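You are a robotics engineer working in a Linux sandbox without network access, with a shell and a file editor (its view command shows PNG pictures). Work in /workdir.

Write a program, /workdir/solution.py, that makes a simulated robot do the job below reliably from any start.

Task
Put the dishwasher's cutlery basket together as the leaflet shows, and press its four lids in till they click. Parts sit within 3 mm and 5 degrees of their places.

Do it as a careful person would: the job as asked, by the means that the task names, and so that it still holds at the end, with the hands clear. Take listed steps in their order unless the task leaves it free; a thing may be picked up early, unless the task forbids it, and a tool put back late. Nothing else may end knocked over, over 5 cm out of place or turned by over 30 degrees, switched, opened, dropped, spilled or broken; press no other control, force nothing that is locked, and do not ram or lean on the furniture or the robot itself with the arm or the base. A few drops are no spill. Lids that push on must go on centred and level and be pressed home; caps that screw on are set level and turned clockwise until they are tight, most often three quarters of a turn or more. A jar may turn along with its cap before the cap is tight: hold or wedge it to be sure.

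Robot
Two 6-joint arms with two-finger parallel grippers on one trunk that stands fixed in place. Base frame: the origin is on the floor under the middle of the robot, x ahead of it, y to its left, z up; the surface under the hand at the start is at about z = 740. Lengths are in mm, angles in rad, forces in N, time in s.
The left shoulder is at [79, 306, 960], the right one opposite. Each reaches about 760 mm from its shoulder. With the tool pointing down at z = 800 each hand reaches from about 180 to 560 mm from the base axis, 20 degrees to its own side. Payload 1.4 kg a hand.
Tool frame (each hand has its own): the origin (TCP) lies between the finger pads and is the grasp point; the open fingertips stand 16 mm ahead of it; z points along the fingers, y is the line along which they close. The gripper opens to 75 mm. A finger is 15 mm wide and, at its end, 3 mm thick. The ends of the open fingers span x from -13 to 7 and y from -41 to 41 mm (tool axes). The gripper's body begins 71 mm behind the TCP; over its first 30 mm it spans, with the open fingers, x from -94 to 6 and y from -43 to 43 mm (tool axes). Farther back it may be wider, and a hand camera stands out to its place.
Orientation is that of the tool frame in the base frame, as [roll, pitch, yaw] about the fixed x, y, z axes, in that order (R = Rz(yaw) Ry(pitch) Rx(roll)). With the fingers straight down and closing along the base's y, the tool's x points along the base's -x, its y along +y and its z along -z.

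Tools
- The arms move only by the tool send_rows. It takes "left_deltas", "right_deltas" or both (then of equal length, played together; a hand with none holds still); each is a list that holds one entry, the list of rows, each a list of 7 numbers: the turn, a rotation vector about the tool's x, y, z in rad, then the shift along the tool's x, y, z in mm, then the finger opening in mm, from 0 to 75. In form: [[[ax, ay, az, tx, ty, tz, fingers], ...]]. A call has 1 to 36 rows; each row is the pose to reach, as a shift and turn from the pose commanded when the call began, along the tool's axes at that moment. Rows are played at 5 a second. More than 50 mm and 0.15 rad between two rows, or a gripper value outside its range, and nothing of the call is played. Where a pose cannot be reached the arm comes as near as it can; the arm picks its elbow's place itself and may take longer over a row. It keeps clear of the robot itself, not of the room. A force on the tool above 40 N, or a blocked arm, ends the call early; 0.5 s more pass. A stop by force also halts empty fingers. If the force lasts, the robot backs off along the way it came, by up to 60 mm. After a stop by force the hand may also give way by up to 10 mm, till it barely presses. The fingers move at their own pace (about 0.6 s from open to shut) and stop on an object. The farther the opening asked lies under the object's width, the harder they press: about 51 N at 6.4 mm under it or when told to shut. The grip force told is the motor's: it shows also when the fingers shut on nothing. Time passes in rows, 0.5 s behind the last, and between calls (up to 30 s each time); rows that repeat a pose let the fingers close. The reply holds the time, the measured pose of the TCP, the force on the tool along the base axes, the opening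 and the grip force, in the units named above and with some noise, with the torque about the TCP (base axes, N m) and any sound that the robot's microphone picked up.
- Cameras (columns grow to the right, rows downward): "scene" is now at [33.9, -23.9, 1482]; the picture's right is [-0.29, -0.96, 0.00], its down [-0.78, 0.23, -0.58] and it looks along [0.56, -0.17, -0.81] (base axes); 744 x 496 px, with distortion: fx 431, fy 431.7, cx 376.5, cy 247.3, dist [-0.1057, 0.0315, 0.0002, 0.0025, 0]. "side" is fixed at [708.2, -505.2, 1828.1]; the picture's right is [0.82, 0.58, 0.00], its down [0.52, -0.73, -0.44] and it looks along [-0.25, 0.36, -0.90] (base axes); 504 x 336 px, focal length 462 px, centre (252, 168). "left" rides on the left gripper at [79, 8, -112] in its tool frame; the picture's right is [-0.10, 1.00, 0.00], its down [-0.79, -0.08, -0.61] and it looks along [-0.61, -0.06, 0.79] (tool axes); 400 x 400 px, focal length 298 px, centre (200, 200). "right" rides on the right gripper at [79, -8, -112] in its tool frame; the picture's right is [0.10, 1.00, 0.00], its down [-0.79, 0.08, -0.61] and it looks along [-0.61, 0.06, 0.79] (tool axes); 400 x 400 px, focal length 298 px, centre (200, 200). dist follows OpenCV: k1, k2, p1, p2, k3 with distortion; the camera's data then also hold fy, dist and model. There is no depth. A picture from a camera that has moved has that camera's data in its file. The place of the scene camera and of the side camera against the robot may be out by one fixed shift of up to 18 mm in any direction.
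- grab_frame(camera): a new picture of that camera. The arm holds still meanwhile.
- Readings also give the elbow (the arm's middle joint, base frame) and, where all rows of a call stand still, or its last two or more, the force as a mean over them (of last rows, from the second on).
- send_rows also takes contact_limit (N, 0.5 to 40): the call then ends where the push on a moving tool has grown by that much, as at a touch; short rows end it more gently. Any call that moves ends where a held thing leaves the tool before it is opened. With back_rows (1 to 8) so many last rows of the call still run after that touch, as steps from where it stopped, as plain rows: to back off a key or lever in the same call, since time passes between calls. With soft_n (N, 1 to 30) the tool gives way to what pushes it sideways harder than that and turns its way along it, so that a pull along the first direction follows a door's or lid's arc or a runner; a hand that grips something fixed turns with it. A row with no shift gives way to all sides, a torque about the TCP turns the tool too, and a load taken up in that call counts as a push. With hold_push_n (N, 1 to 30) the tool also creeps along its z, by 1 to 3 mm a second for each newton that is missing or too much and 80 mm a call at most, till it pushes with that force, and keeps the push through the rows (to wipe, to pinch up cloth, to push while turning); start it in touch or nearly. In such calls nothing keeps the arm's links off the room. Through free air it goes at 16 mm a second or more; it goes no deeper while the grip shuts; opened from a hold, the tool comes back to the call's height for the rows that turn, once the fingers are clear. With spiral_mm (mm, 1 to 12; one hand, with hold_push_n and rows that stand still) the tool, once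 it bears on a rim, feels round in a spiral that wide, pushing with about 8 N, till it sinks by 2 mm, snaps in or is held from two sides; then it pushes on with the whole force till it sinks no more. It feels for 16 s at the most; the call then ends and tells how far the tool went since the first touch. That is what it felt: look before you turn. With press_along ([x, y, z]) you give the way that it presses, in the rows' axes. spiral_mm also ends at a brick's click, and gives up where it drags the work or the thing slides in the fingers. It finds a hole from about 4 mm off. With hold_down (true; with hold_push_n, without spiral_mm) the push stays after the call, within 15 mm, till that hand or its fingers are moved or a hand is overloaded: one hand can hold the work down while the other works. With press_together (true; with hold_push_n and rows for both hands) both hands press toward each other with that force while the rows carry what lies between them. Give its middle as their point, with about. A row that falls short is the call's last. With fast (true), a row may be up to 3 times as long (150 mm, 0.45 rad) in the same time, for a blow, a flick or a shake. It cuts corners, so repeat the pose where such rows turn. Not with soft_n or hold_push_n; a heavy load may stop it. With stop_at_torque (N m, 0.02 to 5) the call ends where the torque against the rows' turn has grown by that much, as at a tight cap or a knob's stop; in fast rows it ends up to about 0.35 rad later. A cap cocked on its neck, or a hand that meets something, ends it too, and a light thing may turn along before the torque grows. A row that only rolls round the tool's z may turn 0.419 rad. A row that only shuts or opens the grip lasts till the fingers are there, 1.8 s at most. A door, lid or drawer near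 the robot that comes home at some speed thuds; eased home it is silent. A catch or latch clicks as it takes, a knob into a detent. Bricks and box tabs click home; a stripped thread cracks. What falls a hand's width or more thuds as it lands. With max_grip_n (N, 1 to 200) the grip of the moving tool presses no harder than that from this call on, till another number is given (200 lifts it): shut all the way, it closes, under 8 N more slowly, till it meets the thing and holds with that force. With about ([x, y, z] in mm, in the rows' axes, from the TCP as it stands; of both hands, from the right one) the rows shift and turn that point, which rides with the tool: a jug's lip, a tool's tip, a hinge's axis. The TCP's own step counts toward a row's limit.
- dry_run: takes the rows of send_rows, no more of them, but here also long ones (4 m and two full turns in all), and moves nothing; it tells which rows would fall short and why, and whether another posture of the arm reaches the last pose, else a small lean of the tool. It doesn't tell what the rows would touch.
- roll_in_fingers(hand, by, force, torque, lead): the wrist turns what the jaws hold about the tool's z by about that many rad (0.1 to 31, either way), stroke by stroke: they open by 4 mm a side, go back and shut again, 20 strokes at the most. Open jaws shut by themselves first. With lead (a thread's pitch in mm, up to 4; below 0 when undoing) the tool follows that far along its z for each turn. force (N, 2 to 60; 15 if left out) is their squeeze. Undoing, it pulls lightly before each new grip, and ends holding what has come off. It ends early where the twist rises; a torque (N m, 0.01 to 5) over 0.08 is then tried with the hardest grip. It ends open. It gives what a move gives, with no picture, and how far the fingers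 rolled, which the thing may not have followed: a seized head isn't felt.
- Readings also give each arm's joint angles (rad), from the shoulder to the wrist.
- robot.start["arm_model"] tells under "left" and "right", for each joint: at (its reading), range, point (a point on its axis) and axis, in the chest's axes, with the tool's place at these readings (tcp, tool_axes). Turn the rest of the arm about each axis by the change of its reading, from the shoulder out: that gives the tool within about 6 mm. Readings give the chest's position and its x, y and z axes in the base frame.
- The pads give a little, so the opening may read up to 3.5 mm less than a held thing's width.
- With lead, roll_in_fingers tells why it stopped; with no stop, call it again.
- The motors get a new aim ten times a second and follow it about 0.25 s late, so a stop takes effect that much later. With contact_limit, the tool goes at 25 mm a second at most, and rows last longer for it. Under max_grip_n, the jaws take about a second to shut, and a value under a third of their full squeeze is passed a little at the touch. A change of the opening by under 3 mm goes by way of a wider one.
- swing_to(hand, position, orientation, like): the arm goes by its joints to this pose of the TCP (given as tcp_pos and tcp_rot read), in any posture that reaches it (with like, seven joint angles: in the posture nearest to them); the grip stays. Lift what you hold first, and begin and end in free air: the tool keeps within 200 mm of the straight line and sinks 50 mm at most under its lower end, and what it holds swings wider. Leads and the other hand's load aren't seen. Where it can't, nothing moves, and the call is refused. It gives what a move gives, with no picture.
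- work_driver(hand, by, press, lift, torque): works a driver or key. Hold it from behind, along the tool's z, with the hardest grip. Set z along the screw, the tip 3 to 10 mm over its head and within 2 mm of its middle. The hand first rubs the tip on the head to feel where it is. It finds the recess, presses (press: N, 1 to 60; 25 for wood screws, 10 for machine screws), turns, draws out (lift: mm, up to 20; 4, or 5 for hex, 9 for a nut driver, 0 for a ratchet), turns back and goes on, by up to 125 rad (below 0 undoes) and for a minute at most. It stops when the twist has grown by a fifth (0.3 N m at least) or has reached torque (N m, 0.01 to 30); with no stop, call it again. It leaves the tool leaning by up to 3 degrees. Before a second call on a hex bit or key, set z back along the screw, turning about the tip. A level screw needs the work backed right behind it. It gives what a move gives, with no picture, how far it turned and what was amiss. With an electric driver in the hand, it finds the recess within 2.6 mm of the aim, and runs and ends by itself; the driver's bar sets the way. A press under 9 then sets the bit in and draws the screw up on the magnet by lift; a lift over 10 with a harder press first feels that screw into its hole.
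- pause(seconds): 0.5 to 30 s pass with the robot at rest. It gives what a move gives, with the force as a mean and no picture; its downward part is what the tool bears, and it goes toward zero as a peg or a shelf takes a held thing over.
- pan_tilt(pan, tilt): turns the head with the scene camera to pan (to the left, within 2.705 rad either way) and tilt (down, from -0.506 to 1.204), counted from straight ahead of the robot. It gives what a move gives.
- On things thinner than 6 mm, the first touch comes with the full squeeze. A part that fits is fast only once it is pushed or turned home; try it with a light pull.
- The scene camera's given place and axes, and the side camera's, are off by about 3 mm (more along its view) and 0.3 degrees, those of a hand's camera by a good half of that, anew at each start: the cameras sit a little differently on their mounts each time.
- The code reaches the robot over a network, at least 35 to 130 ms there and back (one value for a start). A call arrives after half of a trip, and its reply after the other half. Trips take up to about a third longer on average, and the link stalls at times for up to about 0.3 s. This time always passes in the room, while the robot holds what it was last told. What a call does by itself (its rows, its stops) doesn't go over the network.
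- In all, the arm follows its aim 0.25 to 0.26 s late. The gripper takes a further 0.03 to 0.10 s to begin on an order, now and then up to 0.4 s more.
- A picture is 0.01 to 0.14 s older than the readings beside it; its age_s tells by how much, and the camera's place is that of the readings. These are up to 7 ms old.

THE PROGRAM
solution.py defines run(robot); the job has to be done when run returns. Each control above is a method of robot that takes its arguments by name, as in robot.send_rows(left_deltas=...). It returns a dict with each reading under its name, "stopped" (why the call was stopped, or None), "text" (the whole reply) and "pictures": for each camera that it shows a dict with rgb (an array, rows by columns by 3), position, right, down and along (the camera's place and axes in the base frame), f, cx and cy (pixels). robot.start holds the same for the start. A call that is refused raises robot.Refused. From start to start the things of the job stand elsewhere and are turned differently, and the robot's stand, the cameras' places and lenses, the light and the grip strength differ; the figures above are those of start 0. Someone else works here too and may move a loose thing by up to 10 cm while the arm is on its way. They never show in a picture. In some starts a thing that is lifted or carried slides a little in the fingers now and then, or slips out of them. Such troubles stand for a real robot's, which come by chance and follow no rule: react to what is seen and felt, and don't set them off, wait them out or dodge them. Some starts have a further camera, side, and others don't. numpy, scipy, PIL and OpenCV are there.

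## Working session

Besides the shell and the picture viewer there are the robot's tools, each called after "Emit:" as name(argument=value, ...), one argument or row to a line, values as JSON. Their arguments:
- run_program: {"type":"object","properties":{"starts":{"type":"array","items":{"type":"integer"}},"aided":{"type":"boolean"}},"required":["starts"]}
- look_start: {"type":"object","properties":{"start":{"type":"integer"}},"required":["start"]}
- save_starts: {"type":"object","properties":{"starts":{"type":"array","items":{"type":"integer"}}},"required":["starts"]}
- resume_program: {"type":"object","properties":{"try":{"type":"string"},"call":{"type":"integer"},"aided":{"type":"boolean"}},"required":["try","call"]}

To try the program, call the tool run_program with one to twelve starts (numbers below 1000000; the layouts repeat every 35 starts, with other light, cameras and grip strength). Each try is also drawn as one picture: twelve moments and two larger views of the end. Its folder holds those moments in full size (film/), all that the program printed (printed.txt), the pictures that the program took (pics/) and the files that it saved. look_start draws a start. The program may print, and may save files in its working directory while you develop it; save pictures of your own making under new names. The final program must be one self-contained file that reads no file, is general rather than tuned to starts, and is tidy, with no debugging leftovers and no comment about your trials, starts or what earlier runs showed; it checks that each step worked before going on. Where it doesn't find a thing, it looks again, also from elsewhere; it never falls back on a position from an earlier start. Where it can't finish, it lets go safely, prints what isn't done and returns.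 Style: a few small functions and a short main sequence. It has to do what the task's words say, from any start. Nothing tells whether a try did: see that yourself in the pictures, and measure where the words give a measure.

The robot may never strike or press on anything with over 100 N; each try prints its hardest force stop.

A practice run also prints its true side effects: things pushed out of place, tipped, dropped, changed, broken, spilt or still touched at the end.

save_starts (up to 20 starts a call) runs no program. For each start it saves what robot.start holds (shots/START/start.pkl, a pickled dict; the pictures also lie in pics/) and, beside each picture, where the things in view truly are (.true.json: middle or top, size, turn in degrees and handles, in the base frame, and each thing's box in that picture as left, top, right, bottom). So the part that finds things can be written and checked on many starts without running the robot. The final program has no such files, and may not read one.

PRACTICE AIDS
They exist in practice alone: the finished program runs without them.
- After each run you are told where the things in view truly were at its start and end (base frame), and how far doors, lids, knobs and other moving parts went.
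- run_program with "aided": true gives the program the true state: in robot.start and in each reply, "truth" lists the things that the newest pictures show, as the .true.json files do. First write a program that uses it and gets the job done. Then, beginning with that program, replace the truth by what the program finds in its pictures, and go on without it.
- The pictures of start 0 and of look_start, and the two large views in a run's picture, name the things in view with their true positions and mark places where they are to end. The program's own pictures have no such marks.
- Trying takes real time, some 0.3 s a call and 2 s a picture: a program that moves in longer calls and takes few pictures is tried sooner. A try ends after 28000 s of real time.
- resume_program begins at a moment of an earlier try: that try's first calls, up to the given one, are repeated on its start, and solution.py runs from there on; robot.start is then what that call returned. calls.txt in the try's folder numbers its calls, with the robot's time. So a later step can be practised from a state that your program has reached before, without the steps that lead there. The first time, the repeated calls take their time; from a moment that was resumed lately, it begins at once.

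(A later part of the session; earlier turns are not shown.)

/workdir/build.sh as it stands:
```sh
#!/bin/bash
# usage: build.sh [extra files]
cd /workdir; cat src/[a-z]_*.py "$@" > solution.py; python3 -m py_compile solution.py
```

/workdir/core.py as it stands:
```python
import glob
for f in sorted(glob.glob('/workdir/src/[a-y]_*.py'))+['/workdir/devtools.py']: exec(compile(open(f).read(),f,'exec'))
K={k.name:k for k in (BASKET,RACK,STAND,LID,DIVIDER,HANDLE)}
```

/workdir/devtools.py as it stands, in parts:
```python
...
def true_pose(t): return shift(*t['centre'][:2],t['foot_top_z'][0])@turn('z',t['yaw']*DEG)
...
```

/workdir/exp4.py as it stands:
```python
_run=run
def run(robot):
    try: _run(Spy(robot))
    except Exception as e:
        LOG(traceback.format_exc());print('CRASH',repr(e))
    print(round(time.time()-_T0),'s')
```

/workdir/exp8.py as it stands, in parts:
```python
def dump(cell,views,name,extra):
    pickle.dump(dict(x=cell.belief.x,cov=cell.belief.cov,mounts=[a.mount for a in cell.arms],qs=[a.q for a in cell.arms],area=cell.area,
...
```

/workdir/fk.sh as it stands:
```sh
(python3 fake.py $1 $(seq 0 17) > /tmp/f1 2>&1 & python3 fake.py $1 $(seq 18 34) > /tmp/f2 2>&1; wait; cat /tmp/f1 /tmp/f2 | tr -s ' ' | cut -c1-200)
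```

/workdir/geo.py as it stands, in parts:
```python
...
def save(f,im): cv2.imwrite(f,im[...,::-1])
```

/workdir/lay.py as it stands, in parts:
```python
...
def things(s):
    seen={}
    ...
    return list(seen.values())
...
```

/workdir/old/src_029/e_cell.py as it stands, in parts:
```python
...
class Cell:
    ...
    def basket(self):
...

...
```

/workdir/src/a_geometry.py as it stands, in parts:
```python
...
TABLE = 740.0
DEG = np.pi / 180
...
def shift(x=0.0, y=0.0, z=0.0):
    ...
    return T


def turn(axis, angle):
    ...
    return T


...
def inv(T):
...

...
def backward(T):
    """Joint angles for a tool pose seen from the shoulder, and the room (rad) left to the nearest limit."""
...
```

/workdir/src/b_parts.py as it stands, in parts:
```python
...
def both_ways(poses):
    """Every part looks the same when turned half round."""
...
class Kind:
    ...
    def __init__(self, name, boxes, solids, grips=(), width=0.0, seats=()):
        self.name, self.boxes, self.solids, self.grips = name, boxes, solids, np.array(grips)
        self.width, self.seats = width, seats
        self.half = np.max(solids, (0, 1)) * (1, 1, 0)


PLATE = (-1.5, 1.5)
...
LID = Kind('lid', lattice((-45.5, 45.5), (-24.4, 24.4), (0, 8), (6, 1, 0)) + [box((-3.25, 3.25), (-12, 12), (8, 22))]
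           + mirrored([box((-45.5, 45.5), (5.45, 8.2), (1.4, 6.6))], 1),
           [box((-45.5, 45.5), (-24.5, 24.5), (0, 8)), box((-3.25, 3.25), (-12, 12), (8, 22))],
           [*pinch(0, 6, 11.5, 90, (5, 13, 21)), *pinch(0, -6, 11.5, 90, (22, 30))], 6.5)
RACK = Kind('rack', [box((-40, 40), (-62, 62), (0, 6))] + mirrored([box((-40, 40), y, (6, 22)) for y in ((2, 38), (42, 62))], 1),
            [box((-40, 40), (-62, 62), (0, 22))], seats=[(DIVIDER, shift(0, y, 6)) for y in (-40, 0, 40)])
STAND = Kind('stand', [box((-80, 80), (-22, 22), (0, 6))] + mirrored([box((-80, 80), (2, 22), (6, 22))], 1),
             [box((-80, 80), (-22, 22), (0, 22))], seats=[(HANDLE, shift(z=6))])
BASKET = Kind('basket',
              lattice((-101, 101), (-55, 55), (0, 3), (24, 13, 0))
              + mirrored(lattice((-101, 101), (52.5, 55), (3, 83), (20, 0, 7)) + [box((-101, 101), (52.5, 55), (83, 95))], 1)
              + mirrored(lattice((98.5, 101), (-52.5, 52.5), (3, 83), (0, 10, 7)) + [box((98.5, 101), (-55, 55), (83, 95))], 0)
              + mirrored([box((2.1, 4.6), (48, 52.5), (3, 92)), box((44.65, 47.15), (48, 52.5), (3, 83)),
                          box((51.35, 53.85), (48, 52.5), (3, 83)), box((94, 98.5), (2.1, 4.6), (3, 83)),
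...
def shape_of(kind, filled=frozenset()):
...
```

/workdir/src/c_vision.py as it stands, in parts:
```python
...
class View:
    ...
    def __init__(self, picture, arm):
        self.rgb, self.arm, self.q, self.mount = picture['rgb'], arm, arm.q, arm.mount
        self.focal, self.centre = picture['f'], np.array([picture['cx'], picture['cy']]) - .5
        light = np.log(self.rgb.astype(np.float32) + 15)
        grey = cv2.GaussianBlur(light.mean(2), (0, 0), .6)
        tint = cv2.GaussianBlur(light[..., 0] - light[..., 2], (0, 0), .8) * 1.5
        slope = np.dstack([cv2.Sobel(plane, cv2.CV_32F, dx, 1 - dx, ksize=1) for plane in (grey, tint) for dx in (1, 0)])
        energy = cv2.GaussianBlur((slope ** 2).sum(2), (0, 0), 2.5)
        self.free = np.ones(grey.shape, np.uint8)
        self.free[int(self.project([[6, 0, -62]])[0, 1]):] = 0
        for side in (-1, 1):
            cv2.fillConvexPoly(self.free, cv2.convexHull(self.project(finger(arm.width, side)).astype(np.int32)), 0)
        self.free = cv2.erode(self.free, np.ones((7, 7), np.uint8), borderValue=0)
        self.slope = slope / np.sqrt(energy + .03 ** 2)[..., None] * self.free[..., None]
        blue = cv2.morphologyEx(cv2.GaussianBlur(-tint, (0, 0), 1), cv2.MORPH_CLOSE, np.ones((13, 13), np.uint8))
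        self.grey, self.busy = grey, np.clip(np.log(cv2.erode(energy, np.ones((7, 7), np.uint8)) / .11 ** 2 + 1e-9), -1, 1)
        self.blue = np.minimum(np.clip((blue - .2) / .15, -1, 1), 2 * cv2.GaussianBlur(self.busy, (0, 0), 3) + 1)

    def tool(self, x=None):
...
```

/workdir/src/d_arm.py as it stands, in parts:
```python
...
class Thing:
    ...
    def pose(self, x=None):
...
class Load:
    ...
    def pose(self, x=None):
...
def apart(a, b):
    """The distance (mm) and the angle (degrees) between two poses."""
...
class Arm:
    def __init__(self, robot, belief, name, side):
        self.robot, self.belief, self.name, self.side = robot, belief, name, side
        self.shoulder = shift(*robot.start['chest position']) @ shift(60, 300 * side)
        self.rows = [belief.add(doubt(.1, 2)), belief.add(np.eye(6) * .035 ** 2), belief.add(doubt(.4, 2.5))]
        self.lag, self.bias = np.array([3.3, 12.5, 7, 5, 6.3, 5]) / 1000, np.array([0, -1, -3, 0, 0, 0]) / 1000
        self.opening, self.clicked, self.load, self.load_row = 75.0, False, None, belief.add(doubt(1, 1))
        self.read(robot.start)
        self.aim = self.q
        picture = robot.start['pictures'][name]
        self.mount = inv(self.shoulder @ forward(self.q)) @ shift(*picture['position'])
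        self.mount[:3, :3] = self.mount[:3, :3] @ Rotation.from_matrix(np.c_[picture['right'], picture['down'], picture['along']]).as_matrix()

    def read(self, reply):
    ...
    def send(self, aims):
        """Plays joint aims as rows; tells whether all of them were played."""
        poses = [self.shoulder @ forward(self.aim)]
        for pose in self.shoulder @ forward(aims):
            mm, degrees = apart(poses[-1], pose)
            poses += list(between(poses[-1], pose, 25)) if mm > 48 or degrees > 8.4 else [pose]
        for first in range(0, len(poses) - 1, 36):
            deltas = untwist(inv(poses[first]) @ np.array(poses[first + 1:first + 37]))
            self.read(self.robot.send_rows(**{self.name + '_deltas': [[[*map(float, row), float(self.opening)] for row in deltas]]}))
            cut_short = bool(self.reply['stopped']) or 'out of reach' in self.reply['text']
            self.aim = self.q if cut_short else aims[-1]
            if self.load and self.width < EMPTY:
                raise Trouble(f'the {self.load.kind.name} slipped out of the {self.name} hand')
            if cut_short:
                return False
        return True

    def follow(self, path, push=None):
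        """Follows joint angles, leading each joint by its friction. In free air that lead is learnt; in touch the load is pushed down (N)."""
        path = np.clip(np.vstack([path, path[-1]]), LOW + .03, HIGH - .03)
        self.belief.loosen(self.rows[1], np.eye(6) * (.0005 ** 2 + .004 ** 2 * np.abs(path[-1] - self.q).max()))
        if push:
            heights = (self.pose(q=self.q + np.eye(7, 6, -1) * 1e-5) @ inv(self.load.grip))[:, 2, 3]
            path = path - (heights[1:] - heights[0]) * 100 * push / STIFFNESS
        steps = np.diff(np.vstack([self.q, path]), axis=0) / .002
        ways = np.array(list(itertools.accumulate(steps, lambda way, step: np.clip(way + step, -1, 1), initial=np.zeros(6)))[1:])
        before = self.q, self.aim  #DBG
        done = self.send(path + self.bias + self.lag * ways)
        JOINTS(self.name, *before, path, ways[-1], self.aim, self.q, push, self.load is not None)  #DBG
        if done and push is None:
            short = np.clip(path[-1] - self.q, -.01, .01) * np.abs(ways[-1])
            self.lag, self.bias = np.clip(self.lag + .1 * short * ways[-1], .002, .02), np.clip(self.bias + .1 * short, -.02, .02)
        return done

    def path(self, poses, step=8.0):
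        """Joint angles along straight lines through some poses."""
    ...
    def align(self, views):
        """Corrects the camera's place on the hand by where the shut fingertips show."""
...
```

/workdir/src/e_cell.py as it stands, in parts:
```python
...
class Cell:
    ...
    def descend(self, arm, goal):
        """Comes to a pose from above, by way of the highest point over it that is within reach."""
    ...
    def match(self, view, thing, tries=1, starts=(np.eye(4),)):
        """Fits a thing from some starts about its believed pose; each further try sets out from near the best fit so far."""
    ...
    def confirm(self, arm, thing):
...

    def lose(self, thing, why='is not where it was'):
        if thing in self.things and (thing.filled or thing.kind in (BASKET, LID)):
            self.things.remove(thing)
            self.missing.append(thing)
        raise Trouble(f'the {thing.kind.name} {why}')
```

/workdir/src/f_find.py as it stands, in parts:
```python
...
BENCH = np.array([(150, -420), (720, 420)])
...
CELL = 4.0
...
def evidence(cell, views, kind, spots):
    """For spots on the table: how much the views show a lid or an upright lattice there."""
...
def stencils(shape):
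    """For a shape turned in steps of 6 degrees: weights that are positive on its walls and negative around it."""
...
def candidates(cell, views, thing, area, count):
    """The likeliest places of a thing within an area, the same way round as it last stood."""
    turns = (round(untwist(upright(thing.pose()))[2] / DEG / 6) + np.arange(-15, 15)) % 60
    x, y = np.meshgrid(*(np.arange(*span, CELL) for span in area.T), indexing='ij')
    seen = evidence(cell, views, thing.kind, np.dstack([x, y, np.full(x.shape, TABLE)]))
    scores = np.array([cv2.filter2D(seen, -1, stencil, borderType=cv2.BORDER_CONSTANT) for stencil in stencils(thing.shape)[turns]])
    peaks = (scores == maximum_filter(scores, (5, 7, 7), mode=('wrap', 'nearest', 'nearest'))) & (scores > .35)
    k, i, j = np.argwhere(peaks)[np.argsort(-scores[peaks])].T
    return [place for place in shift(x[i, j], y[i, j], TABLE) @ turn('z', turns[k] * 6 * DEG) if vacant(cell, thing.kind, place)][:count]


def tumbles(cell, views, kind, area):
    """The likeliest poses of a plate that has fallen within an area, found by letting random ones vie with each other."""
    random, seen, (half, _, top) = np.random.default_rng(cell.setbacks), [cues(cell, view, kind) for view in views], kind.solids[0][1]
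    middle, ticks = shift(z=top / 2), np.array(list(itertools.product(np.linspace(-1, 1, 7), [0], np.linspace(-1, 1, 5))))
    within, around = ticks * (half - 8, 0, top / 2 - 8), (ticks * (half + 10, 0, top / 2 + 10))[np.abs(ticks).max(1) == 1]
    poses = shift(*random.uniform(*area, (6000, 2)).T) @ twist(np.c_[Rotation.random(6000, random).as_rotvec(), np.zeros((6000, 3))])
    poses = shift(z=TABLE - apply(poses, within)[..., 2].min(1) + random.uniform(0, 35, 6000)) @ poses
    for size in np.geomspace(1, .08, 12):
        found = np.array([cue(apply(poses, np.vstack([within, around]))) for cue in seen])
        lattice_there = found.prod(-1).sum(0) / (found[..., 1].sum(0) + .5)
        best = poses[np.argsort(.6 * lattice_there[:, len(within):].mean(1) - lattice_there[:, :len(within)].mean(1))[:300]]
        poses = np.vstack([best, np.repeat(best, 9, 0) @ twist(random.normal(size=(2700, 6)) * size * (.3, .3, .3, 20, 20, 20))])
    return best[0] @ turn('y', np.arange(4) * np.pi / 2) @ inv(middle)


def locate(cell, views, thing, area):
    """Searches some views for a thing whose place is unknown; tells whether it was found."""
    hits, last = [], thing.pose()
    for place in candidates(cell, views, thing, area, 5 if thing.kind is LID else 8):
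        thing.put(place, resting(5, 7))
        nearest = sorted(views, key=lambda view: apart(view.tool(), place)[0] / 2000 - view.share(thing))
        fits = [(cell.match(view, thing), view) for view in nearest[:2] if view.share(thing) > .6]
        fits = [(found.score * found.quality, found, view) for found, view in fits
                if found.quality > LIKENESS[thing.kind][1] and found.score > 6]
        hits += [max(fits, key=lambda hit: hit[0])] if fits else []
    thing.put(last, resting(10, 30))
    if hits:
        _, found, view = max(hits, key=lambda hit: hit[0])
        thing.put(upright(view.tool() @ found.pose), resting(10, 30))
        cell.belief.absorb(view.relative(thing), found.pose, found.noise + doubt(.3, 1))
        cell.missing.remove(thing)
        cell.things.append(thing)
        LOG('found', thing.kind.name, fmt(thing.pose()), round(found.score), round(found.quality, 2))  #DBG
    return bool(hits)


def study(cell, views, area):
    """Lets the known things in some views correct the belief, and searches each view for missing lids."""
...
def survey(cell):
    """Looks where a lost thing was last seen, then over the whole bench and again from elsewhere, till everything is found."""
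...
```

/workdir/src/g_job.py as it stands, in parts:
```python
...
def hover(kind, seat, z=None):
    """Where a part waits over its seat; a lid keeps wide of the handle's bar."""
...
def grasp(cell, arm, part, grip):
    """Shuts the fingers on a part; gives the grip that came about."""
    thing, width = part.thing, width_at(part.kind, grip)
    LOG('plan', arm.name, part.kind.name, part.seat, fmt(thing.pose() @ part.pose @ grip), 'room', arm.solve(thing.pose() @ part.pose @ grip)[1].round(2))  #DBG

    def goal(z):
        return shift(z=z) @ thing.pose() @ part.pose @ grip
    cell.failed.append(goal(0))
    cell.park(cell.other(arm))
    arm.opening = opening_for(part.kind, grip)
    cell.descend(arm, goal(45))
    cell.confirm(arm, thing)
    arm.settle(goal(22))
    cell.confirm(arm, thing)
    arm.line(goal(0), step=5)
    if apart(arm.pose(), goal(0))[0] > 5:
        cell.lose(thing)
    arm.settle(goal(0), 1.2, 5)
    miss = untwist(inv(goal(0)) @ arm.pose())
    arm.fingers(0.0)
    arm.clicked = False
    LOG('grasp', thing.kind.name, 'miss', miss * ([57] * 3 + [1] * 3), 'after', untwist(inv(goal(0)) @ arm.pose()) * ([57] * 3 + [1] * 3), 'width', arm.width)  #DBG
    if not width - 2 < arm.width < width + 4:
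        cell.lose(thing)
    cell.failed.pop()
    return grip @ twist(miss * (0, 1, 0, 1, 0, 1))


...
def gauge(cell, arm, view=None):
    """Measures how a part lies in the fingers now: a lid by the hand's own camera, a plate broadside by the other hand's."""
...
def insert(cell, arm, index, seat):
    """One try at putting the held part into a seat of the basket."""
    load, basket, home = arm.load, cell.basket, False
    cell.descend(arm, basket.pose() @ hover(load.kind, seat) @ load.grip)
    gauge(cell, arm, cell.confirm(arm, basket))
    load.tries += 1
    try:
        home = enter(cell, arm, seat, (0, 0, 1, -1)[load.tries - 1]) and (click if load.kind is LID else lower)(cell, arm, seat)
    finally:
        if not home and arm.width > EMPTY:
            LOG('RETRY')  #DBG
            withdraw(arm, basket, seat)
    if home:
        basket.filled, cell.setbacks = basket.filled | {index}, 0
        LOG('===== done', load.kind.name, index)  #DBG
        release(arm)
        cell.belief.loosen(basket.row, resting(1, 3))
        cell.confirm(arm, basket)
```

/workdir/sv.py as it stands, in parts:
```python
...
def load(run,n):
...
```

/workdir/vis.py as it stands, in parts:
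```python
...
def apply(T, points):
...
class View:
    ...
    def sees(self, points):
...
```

```bash
cd /workdir && df -h . | tail -1; cat > sr.py <<'E'
# survey replay: cached views of earlier runs
import os
os.environ['OPENBLAS_NUM_THREADS']='1'
from sv import *
import core,glob,re,json
from lay import things
cv2.setNumThreads(1)
core.SHOW=lambda *a:None
lines=[];core.LOG=lambda *a:lines.append(' '.join(map(str,a)))
def pic(f):
    j=json.load(open(f));j['rgb']=cv2.imread(f[:-4]+'png')[...,::-1].copy();return j
def allruns():
    seen={}
    for r in sorted(glob.glob('runs/0[2-9]*')):
        if len(glob.glob(r+'/pics/*_right.json'))>4 and os.path.exists(r+'/pics/004_left.json'): seen[r.split('start')[1]]=r
    return sorted(seen.values())
def setup(r):
    n=int(r.split('start')[1])
    st=pickle.load(open(f'/workdir/shots/{n%35}/start.pkl','rb'))
    cell=Cell(types.SimpleNamespace(start=st));m0={a.name:a.mount.copy() for a in cell.arms}
    files={h:[f for f in sorted(glob.glob(r+f'/pics/*_{h}.json')) if '000_' not in f][:4] for h in ('left','right')}
    def glance(arm,*a):
        if not files[arm.name]: return None
        p=pic(files[arm.name].pop(0));T=shift(*p['position']);T[:3,:3]=Rotation.from_matrix(np.c_[p['right'],p['down'],p['along']]).as_matrix()
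        arm.q=backward(inv(arm.shoulder)@T@inv(m0[arm.name]))[0];arm.width=.2
        return View(p,arm)
    cell.glance=glance;cell.park=lambda a:None
    lay=things(n%35);tr=lambda n:[true_pose(t) for t in lay if n in t['name']]
    T={LID:tr('basket lid'),BASKET:tr('cutlery basket'),RACK:[shift(z=-6)@sorted(tr('basket divider'),key=lambda T:T[1,3])[1]],STAND:[shift(z=-6)@tr('basket handle')[0]]}
    return cell,T
def error(T,kind,pose):
    d,a=apart(both_ways(np.array(T[kind])),pose);i=np.argmin(d+a);return d[i],a[i],i//2
def test(r):
    lines.clear();cell,T=setup(r);t=time.time()
    try: survey(cell)
    except Trouble as e: pass
    err=[];sc=[l.split()[-2:] for l in lines if l.startswith('found')]
    for th,s in zip(cell.things,sc):
        d,a,i=error(T,th.kind,th.pose())
        if th.kind is not LID or d>20: err.append(f'{th.kind.name[0]}:{d:.0f}/{a:.0f}(s{s[0]} q{s[1]})'+'!!!'*int(d>25))
    return ' '.join([r[14:],'%.0fs'%(time.time()-t),*err,*['MISSING '+m.kind.name for m in cell.missing]])
def stage(r):
    """state after the lids' search"""
    f=f'/tmp/stage_{r[5:]}.pkl';cell,T=setup(r);views=[]
    for arm in cell.arms:
        fresh=[cell.glance(arm) for _ in range(4)];arm.align(fresh);views+=fresh
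        if not os.path.exists(f): study(cell,fresh,BENCH)
    if not os.path.exists(f): pickle.dump((cell.belief.x,cell.belief.cov,[(t.row,t.origin) for t in cell.things]),open(f,'wb'))
    else:
        cell.belief.x,cell.belief.cov,th=pickle.load(open(f,'rb'))
        for row,origin in th:
            t=next(t for t in cell.missing if t.row==row);t.origin=origin;cell.missing.remove(t);cell.things.append(t)
    return cell,T,views
def pmap(f,items):
    import multiprocessing
    with multiprocessing.Pool(2) as p: return list(p.imap(f,items))
if __name__=='__main__':
    print('\n'.join(pmap(test,sys.argv[1:] or allruns())))
E
cat > t31.py <<'E'
from sr import *
def one(r):
    cell,T,views=stage(r);out=r[14:]
    x,y=np.meshgrid(*(np.arange(*span,CELL) for span in BENCH.T),indexing='ij')
    for thing in [t for t in cell.missing if t.kind is not LID]:
        turns=np.arange(-15,15)%60
        seen=evidence(cell,views,thing.kind,np.dstack([x,y,np.full(x.shape,TABLE)]))
        scores=np.array([cv2.filter2D(seen,-1,s,borderType=cv2.BORDER_CONSTANT) for s in stencils(thing.shape)[turns]])
        peaks=(scores==maximum_filter(scores,(5,7,7),mode=('wrap','nearest','nearest')))
        k,i,j=np.argwhere(peaks)[np.argsort(-scores[peaks])][:60].T
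        P=shift(x[i,j],y[i,j],TABLE)@turn('z',turns[k]*6*DEG)
        e=[error(T,thing.kind,p) for p in P];n=next((n for n,(d,a,_) in enumerate(e) if d<28 and a<12),None)
        out+=f' | {thing.kind.name[0]} #{n} '+(f'{scores[k[n],i[n],j[n]]:.2f} {e[n][0]:.0f}/{e[n][1]:.0f}' if n is not None else '')+f' top {scores.max():.2f}'
    return out
print('\n'.join(pmap(one,allruns())))
E
time python3 t31.py
```

```text
/dev/vda        252G   12G   70G  15% /
1016 | b #0 0.49 8/4 top 0.49 | r #0 1.00 4/4 top 1.00 | s #0 0.94 8/0 top 0.94
1017 | b #0 0.69 12/2 top 0.69 | r #0 0.99 14/4 top 0.99 | s #1 0.74 9/4 top 0.82
1018 | b #0 0.80 26/1 top 0.80 | r #0 0.89 16/0 top 0.89 | s #0 0.90 24/0 top 0.90
1019 | b #0 0.83 15/1 top 0.83 | r #0 0.98 10/1 top 0.98 | s #0 1.00 11/4 top 1.00
1020 | b #0 0.80 19/3 top 0.80 | r #0 1.09 12/1 top 1.09 | s #1 0.84 14/1 top 0.90
1022 | b #0 0.51 18/1 top 0.51 | r #0 0.69 7/0 top 0.69 | s #0 0.89 21/1 top 0.89
1023 | b #0 0.59 11/2 top 0.59 | r #0 0.95 6/0 top 0.95 | s #0 0.84 4/1 top 0.84
1024 | b #0 0.90 22/3 top 0.90 | r #0 1.13 11/4 top 1.13 | s #1 0.85 25/5 top 0.88
1025 | b #0 0.82 10/2 top 0.82 | r #0 0.89 1/1 top 0.89 | s #0 0.98 3/0 top 0.98
1026 | b #0 0.71 16/1 top 0.71 | r #0 0.93 7/1 top 0.93 | s #0 0.93 10/1 top 0.93
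1 | b #0 0.69 2/4 top 0.69 | r #0 1.07 4/4 top 1.07 | s #0 0.98 8/0 top 0.98
1015 | b #0 0.81 15/1 top 0.81 | r #0 0.95 10/3 top 0.95 | s #2 0.69 5/3 top 0.90
1021 | b #0 0.79 14/3 top 0.79 | r #0 1.07 9/1 top 1.07 | s #1 0.80 9/5 top 0.87
14 | b #0 0.71 19/2 top 0.71 | r #0 0.89 17/1 top 0.89 | s #0 0.96 9/2 top 0.96
24 | b #0 0.43 14/2 top 0.43 | r #0 1.08 7/0 top 1.08 | s #4 0.64 5/2 top 0.86
27 | b #0 0.74 18/1 top 0.74 | r #0 1.00 18/2 top 1.00 | s #1 0.68 21/3 top 0.74
68 | b #0 0.49 8/2 top 0.49 | r #0 1.02 10/1 top 1.02 | s #0 0.65 14/3 top 0.65
8 | b #0 0.62 8/2 top 0.62 | r #0 0.87 4/0 top 0.87 | s #0 0.72 2/1 top 0.72
1027 | b #0 0.65 12/2 top 0.65 | r #0 1.03 5/1 top 1.03 | s #0 0.91 4/0 top 0.91
1028 | b #0 0.62 3/1 top 0.62 | r #0 0.71 11/1 top 0.71 | s #0 0.89 2/2 top 0.89
1029 | b #0 0.73 16/2 top 0.73 | r #0 0.89 23/1 top 0.89 | s #0 0.92 9/2 top 0.92
1030 | b #0 0.57 17/2 top 0.57 | r #0 0.99 9/1 top 0.99 | s #0 0.88 16/3 top 0.88
1031 | b #0 0.77 11/2 top 0.77 | r #0 0.95 8/1 top 0.95 | s #0 0.88 7/0 top 0.88
1032 | b #0 0.62 4/3 top 0.62 | r #0 0.94 18/0 top 0.94 | s #0 0.82 11/5 top 0.82
1033 | b #2 0.38 11/1 top 0.40 | r #0 0.97 5/3 top 0.97 | s #0 0.87 3/0 top 0.87
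1034 | b #0 0.71 11/2 top 0.71 | r #0 1.04 3/2 top 1.04 | s #0 1.01 7/0 top 1.01
1035 | b #1 0.31 6/5 top 0.33 | r #0 0.88 17/3 top 0.88 | s #2 0.57 14/0 top 0.57
1036 | b #0 0.74 23/2 top 0.74 | r #None  top 0.91 | s #1 0.90 19/1 top 0.91
1037 | b #0 0.64 6/2 top 0.64 | r #0 0.80 3/1 top 0.80 | s #0 0.75 9/3 top 0.75
1038 | b #0 0.52 25/3 top 0.52 | r #0 0.86 8/3 top 0.86 | s #0 0.87 14/3 top 0.87
real	0m45.605s
user	1m27.502s
sys	0m0.328s
```

```bash
cd /workdir && cat > t32.py <<'E'
from sr import *
rows=[]
for r in sys.argv[1:]:
    cell,T,views=stage(r)
    x,y=np.meshgrid(*(np.arange(*span,CELL) for span in BENCH.T),indexing='ij')
    seen=evidence(cell,views,BASKET,np.dstack([x,y,np.full(x.shape,TABLE)]))
    m=cv2.resize(((seen[::-1,::-1]+1)*127).astype(np.uint8),(330,224))
    vs=sorted(views,key=lambda v:-v.sees(apply(inv(v.tool())@T[BASKET][0],shape_of(BASKET).skin)).mean())[:2]
    ims=[np.dstack([m]*3)]
    for v in vs: ims+=[cv2.resize(v.rgb[:300],(298,224)),np.dstack([cv2.resize(((v.busy[:300]+1)*127).astype(np.uint8),(298,224))]*3)]
    rows.append(np.hstack(ims))
save('v/a.png',np.vstack(rows))
E
python3 t32.py runs/037_start1035 runs/037_start1033 runs/036_start24 runs/029_start1024
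```

```text
(no output)
```

View /workdir/v/a.png

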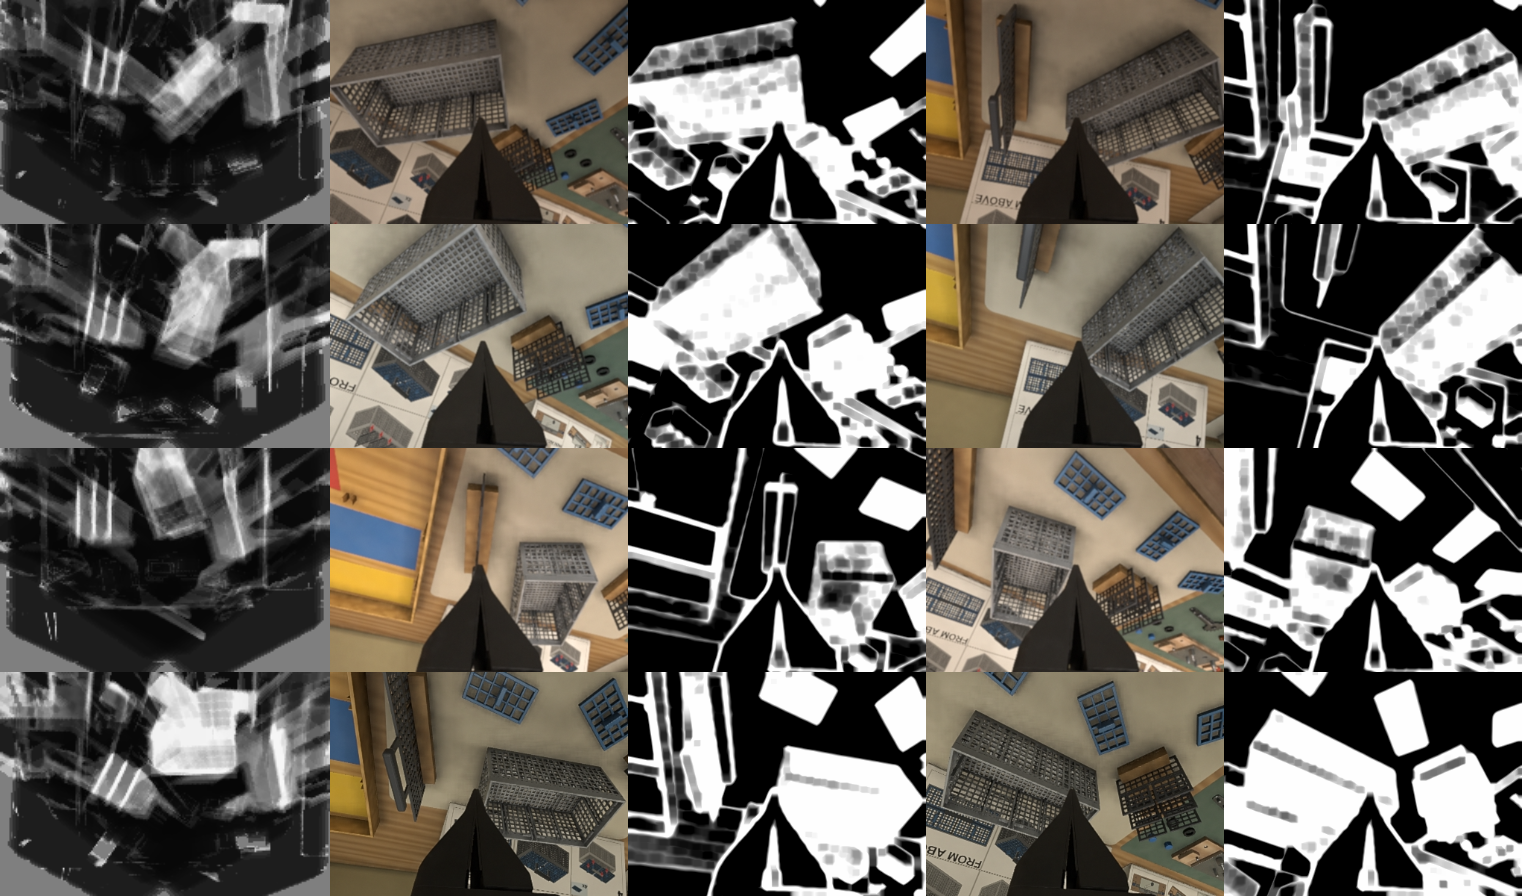

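```bash
cd /workdir && cat > t33.py <<'E'
from sr import *
V=[(.11,1,(30,48,66,82)),(.08,1,(30,48,66,82)),(.11,13,(30,48,66,82)),(.08,13,(30,48,66,82)),(.11,1,(28,48,68)),(.08,1,(28,48,68)),(.06,1,(30,48,66,82)),(.09,9,(28,50,72))]
def energy(v):
    light=np.log(v.rgb.astype(np.float32)+15);grey=cv2.GaussianBlur(light.mean(2),(0,0),.6);tint=cv2.GaussianBlur(light[...,0]-light[...,2],(0,0),.8)*1.5
    slope=np.dstack([cv2.Sobel(p,cv2.CV_32F,dx,1-dx,ksize=1) for p in (grey,tint) for dx in (1,0)])
    return cv2.erode(cv2.GaussianBlur((slope**2).sum(2),(0,0),2.5),np.ones((7,7),np.uint8))
def one(r):
    cell,T,views=stage(r);out=[];E=[energy(v) for v in views]
    x,y=np.meshgrid(*(np.arange(*span,CELL) for span in BENCH.T),indexing='ij');spots=np.dstack([x,y,np.full(x.shape,TABLE)])
    for th,k,H in V:
        for v,e in zip(views,E): v.busy=cv2.morphologyEx(np.clip(np.log(e/th**2+1e-9),-1,1),cv2.MORPH_CLOSE,np.ones((k,k),np.uint8))
        total,count=0,0
        for cue in (cues(cell,v,BASKET) for v in views):
            found=np.array([cue(spots+(0,0,z)) for z in H]);w=found[...,1].mean(0)
            total,count=total+w*np.where(found[...,1]>0,found[...,0],1).min(0),count+w
        seen=total/(count+.3);row=[]
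        for thing in [t for t in cell.missing if t.kind is not LID]:
            turns=np.arange(-15,15)%60
            scores=np.array([cv2.filter2D(seen,-1,s,borderType=cv2.BORDER_CONSTANT) for s in stencils(thing.shape)[turns]])
            peaks=(scores==maximum_filter(scores,(5,7,7),mode=('wrap','nearest','nearest')))
            kk,i,j=np.argwhere(peaks)[np.argsort(-scores[peaks])][:30].T
            P=shift(x[i,j],y[i,j],TABLE)@turn('z',turns[kk]*6*DEG)
            e=[error(T,thing.kind,p) for p in P];n=next((n for n,(d,a,_) in enumerate(e) if d<32 and a<12),None)
            row.append((30,0,30) if n is None else (n,scores[kk[n],i[n],j[n]],e[n][0]))
        out.append(row)
    return out
o=np.array(pmap(one,allruns()))
for i,v in enumerate(V): print(v,*[f'| {n} ranks {np.sort(o[:,i,k,0])[-3:]} min {np.sort(o[:,i,k,1])[:2]} err {o[:,i,k,2].mean():.1f}' for k,n in enumerate('brs')])
E
time python3 t33.py | tr -s ' '
```

```text
(0.11, 1, (30, 48, 66, 82)) | b ranks [0. 1. 2.] min [0.31 0.38] err 13.3 | r ranks [0. 0. 0.] min [0.69 0.71] err 10.3 | s ranks [2. 2. 4.] min [0.57 0.64] err 10.5
(0.08, 1, (30, 48, 66, 82)) | b ranks [0. 0. 0.] min [0.58 0.6 ] err 11.6 | r ranks [0. 0. 0.] min [0.71 0.79] err 11.2 | s ranks [4. 4. 5.] min [0.6 0.72] err 12.5
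(0.11, 13, (30, 48, 66, 82)) | b ranks [0. 0. 0.] min [0.57 0.6 ] err 11.1 | r ranks [ 3. 5. 30.] min [0. 0.65] err 11.4 | s ranks [ 3. 27. 30.] min [0. 0.5] err 11.5
(0.08, 13, (30, 48, 66, 82)) | b ranks [0. 0. 0.] min [0.67 0.67] err 11.6 | r ranks [ 4. 4. 30.] min [0. 0.65] err 12.5 | s ranks [17. 18. 30.] min [0. 0.54] err 15.5
(0.11, 1, (28, 48, 68)) | b ranks [0. 0. 0.] min [0.39 0.46] err 11.1 | r ranks [0. 0. 0.] min [0.72 0.77] err 10.2 | s ranks [ 3. 5. 30.] min [0. 0.61] err 11.0
(0.08, 1, (28, 48, 68)) | b ranks [0. 0. 0.] min [0.6 0.62] err 11.7 | r ranks [0. 0. 2.] min [0.74 0.79] err 11.8 | s ranks [ 7. 10. 30.] min [0. 0.57] err 13.4
(0.06, 1, (30, 48, 66, 82)) | b ranks [0. 0. 0.] min [0.66 0.7 ] err 12.1 | r ranks [0. 1. 1.] min [0.73 0.75] err 13.4 | s ranks [11. 22. 30.] min [0. 0.52] err 16.3
(0.09, 9, (28, 50, 72)) | b ranks [0. 0. 0.] min [0.54 0.6 ] err 12.1 | r ranks [0. 0. 0.] min [0.77 0.78] err 10.7 | s ranks [ 5. 9. 30.] min [0. 0.57] err 11.8
real	0m35.242s
user	1m8.606s
sys	0m0.449s
```

```bash
cd /workdir && cp -r src old/src_037 && python3 - <<'E'
import re
def sub(f,a,b,n=1):
    s=open(f).read();assert s.count(a)>=1,(f,a);open(f,'w').write(s.replace(a,b) if n==0 else s.replace(a,b,n))
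sub('src/b_parts.py',"""        self.half = np.max(solids, (0, 1)) * (1, 1, 0)
""","""        self.half = np.max(solids, (0, 1)) * (1, 1, 0)
        self.repeats = [seat @ inv(seats[1][1]) for _, seat in seats[:3]] if seats[1:] else [np.eye(4)]  # shifts by a slot look much alike
""")
sub('src/c_vision.py',"/ .11 ** 2 + 1e-9)","/ .09 ** 2 + 1e-9)")
sub('src/f_find.py',"(scores > .35)","(scores > (.35 if thing.kind is LID else .15))")
sub('src/f_find.py',"5 if thing.kind is LID else 8):","5 if thing.kind is LID else 7):")
sub('src/f_find.py',"[(cell.match(view, thing), view) for","[(cell.match(view, thing, 1, thing.kind.repeats), view) for")
s=open('src/f_find.py').read();i,j=s.index('def tumbles'),s.index('def locate');open('old/tumbles.py','w').write(s[i:j]);open('src/f_find.py','w').write(s[:i]+s[j:])
sub('src/e_cell.py',"""    def lose(self""","""    def approach(self, arm, thing, goal):
        \"\"\"Comes to a pose over a thing and checks that the thing is there, and not one slot farther on; gives the view.\"\"\"
        self.descend(arm, goal)
        view = self.confirm(arm, thing)
        if thing.kind.repeats[1:] and apart(view.tool() @ self.match(view, thing, 1, thing.kind.repeats).pose, thing.pose())[0] > 30:
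            self.lose(thing)
        return view

    def lose(self""")
sub('src/g_job.py',"""    cell.descend(arm, goal(45))
    cell.confirm(arm, thing)
""","""    cell.approach(arm, thing, goal(45))
""")
sub('src/g_job.py',"""    cell.descend(arm, basket.pose() @ hover(load.kind, seat) @ load.grip)
    gauge(cell, arm, cell.confirm(arm, basket))
""","""    gauge(cell, arm, cell.approach(arm, basket, basket.pose() @ hover(load.kind, seat) @ load.grip))
""")
sub('src/d_arm.py',"        self.aim = self.q\n        picture","        self.aim, self.unsure = self.q, 0.0  # the robot's aim is not told, and is unsure after a call that was cut short\n        picture")
sub('src/d_arm.py',"            self.aim = self.q if cut_short else aims[-1]\n","            self.aim, self.unsure = (self.q, 1.0) if cut_short else (aims[-1], self.unsure)\n")
sub('src/d_arm.py',"""        if done and push is None:
""","""        if done and push is None:
            self.aim, self.unsure = self.aim + self.unsure * (self.q - path[-1]), self.unsure / 2
""")
E
time python3 sr.py
```

```text
1016 26s b:3/1(s39 q0.28) r:4/0(s30 q0.38) s:4/1(s16 q0.68)
1017 30s b:9/0(s37 q0.28) r:8/1(s35 q0.59) s:11/0(s17 q0.88)
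1018 28s b:18/2(s29 q0.29) r:15/1(s33 q0.74) s:24/1(s13 q1.09)
1019 28s b:7/1(s44 q0.29) r:9/0(s30 q0.51) s:6/0(s20 q0.99)
1020 25s b:18/0(s29 q0.29) r:17/0(s31 q0.62) s:20/0(s26 q1.05)
1022 29s b:13/1(s49 q0.28) r:18/2(s27 q0.43) s:10/1(s20 q0.8)
1023 28s b:9/0(s31 q0.22) r:6/1(s26 q0.33) s:12/0(s15 q0.72)
1024 25s b:17/2(s40 q0.3) r:11/2(s37 q0.64) s:23/2(s27 q0.48)
1025 28s b:12/2(s28 q0.24) r:16/1(s33 q0.76) s:11/1(s26 q1.05)
1026 27s b:8/1(s41 q0.22) r:10/1(s25 q0.36) s:6/1(s16 q1.0)
1 27s b:6/0(s46 q0.32) r:8/1(s31 q0.4) s:4/1(s16 q0.69)
1015 27s b:5/1(s47 q0.31) r:3/1(s27 q0.52) s:7/1(s37 q0.44)
1021 30s b:6/1(s34 q0.29) r:8/0(s24 q0.81) s:4/1(s25 q0.44)
14 29s b:10/1(s60 q0.36) r:14/1(s23 q0.78) s:7/1(s22 q0.88)
24 27s b:2/0(s15 q0.23) r:3/0(s25 q0.86) s:2/1(s21 q0.52)
27 25s l:21/1(s12 q0.56) b:19/0(s60 q0.34) r:15/1(s28 q0.82) s:21/0(s27 q1.09)
68 28s b:9/1(s41 q0.26) r:8/0(s20 q0.74) s:8/1(s24 q1.11)
8 28s b:8/0(s32 q0.25) r:6/1(s28 q0.35) s:10/0(s14 q0.66)
1027 25s b:13/0(s31 q0.24) r:11/1(s28 q0.41) s:16/1(s22 q0.5)
1028 30s b:9/1(s44 q0.26) r:14/1(s24 q0.7) s:7/1(s27 q0.47)
1029 28s b:10/1(s58 q0.34) r:15/1(s22 q0.73) s:8/1(s22 q0.88)
1030 28s b:4/0(s27 q0.26) r:3/0(s28 q0.45) s:4/0(s17 q0.78)
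1031 23s b:17/1(s45 q0.3) r:13/1(s33 q0.73) s:19/0(s30 q0.49)
1032 24s b:7/1(s72 q0.41) r:10/1(s19 q0.72) s:7/1(s25 q0.54)
1033 26s b:10/2(s49 q0.25) r:8/1(s21 q0.75) s:10/1(s19 q1.08)
1034 27s b:6/1(s36 q0.28) r:7/1(s30 q0.36) s:6/1(s18 q0.98)
1035 27s l:21/0(s7 q0.42) b:19/0(s43 q0.23) r:20/0(s33 q0.7) s:20/0(s16 q0.36)
1036 25s l:24/0(s18 q0.62) l:23/0(s7 q0.47) l:22/1(s7 q0.4) l:20/1(s7 q0.38) b:23/1(s23 q0.23) r:27/1(s19 q0.49)!!! s:20/1(s19 q0.79)
1037 33s b:6/1(s62 q0.31) r:8/0(s22 q0.81) s:4/1(s41 q0.55)
1038 25s l:25/2(s15 q0.62) l:21/2(s19 q0.7) b:23/1(s54 q0.33) r:17/2(s25 q0.68) s:28/2(s16 q1.05)!!!
real	6m50.270s
user	13m2.189s
sys	0m24.048s
```

```bash
cd /workdir && diff -r old/src_037 src | grep -c '^[<>]' && cat > fl_dummy.txt <<'E'
E
rm fl_dummy.txt; ./build.sh devtools.py exp4.py && bash fk.sh 101 2>&1 | tail -5
```

```text
43
 File "/workdir/src/e_cell.py", line 134, in approach
 if thing.kind.repeats[1:] and apart(view.tool() @ self.match(view, thing, 1, thing.kind.repeats).pose, thing.pose())[0] > 30:
 ^^^^^^^^^
AttributeError: 'int' object has no attribute 'tool'
```

```bash
cd /workdir && cat fake.py
```

```text
import os
os.environ['OPENBLAS_NUM_THREADS']='1'
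from core import *
import core,sys,json,re
from lay import things
class Fake:
    class Refused(Exception): pass
    def __init__(s,n):
        s.start=pickle.load(open(f'/workdir/shots/{n}/start.pkl','rb'));s.r=dict(s.start);s.rows=0;s.w=3
    def send_rows(s,**k):
        for key,v in k.items():
            h=key.split('_')[0];row=v[0][-1];s.rows+=len(v[0])
            T=shift(*s.r[h+'_tcp_pos']);T[:3,:3]=Rotation.from_euler('xyz',s.r[h+'_tcp_rot']).as_matrix()
            T=T@twist(row[:6]);s.r[h+'_tcp_pos']=T[:3,3];s.r[h+'_tcp_rot']=Rotation.from_matrix(T[:3,:3]).as_euler('xyz');s.r[h+'_grip_width']=max(row[6],s.w)
        s.r['stopped']=None;s.r["text"]="heard: click";return dict(s.r)
lines=[]
def _log(*a):
    lines.append(" ".join(map(str,a)))
    pass
core.LOG=_log;core.print=lambda *a:lines.append('P '+' '.join(map(str,a)))
core.Cell.see=lambda *a:True
core.study=lambda *a:None
core.Arm.look=lambda s:1
_g=core.grasp
def g(cell,arm,part,grip):
    arm.robot.w=width_at(part.kind,grip);return _g(cell,arm,part,grip)
def _survey(cell): cell.things+=cell.missing;cell.missing=[]
core.survey=_survey
_fetch=core.fetch
def move(cell,t,rng):
    old=t.pose()
    for _ in range(50):
        a=rng.uniform(0,6.28);T=shift(*rng.uniform(40,100)*np.array([np.cos(a),np.sin(a)]))@old@turn('z',rng.normal()*.2)
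        if inside(cell.area+[[-5,-30],[15,30]],t.kind,T) and min(min(spacing(t.kind,T,o.kind,[o.pose()]),spacing(o.kind,o.pose(),t.kind,[T])) for o in cell.things if o is not t)>15: t.put(T,resting(1,1));lines.append('P moved '+t.kind.name+str(len(cell.basket.filled)));break
def f(cell,kind):
    rng=cell.rng
    if cell.seed:
        b=cell.basket;b.put(b.pose()@shift(*rng.normal(size=2)*3)@turn('z',rng.normal()*.025),resting(1,1))
        for a in cell.arms: cell.belief.x[a.rows[1]]+=rng.normal(size=6)*[.002,.002,.002,.006,.006,.006]
    if 1<cell.seed<100 and len(cell.basket.filled)==cell.when:
        cell.when=-1
        c=cell.all(LID) if kind is LID and rng.random()<.8 else [cell.basket] if rng.random()<.6 else cell.all(RACK if kind is DIVIDER else STAND)
        move(cell,c[rng.integers(len(c))],rng)
    _fetch(cell,kind)
core.fetch=f
core.grasp=g
_Cell=Cell
def setup(n,seed=0):
    robot=Fake(n);cell=_Cell(robot)
    for a in cell.arms: a.follow=(lambda a:lambda path,push=None:a.send(np.clip(path,LOW+.03,HIGH-.03)))(a)
    lay=things(n);tr=lambda n:[true_pose(t) for t in lay if n in t['name']]
    rng=np.random.default_rng(seed*100+n);off=shift(*rng.normal(size=2)*8*(seed>0))
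    for t,T in zip(cell.missing,tr('cutlery basket')+[shift(z=-6)@sorted(tr('basket divider'),key=lambda T:T[1,3])[1],shift(z=-6)@tr('basket handle')[0]]+tr('basket lid')): t.put(off@T,resting(1,1))
    if seed:
        for a in cell.arms: cell.belief.x[a.rows[1]]=rng.normal(size=6)*[.012,.012,.012,.035,.035,.035]
    cell.things,cell.missing=cell.missing,[]
    pts=np.vstack([footprint(t.kind,t.pose()) for t in cell.things])[:,:2];cell.area=np.array([pts.min(0),pts.max(0)])
    cell.rng,cell.seed,cell.when=rng,seed,rng.integers(8)
    return robot,cell
if __name__=='__main__':
  seed=int(sys.argv[1])
  for n in (list(map(int,sys.argv[2:])) or range(35)):
    lines.clear();robot,cell=setup(n,seed);t=time.time();core.Cell=lambda r:cell
    try: core.run(robot)
    except Exception as e: print(n,traceback.format_exc()[-600:]);break
    sp=[float(l.split()[-1]) for l in lines if l.startswith('travel')]
    P=[l[2:] for l in lines if l.startswith('P ')];P=sorted(set(P),key=P.index)
    if len(sys.argv)<4 or any('not put' in p or 'troub' in p for p in P) or sum(l.startswith('drag ') for l in lines)>2 or min(sp)<-10: print(n,[p for p in P if 'together' not in p] or 'ok',f'{time.time()-t:.0f}s',[l.split()[1][0]+' %s,%s,%s>%s,%s,%s n%s e%s'%tuple(re.findall(r'-?[0-9]+[.]?[0-9]*',l)[i].rstrip('.') for i in (0,1,5,6,7,11,12,13)) for l in lines if l.startswith('drag ')],'aside',sum(l.startswith('aside') for l in lines),'rooms',min([float(l.split()[-1]) for l in lines if l.startswith('plan')] or [0]),'spare',min(sp or [0]),flush=True)
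    open(f'/tmp/fake{n}.log','w').write('\n'.join(lines))
```

```bash
cd /workdir && sed -i 's/^core.Arm.look=lambda s:1/core.Arm.look=lambda s:1\ncore.Cell.approach=lambda s,arm,thing,goal:s.descend(arm,goal) or 1/' fake.py && bash fk.sh 101 2>&1 | tail -5; ./build.sh devtools.py exp4.py
```

```text
24 ok 14s ['r 612.8,-19.7,17.8>475,-25,60 n2 e0.08', 'r 481.9,-24.5,61.2>460,-25,90 n0 e0.22'] aside 9 rooms 0.11 spare -10.2
```

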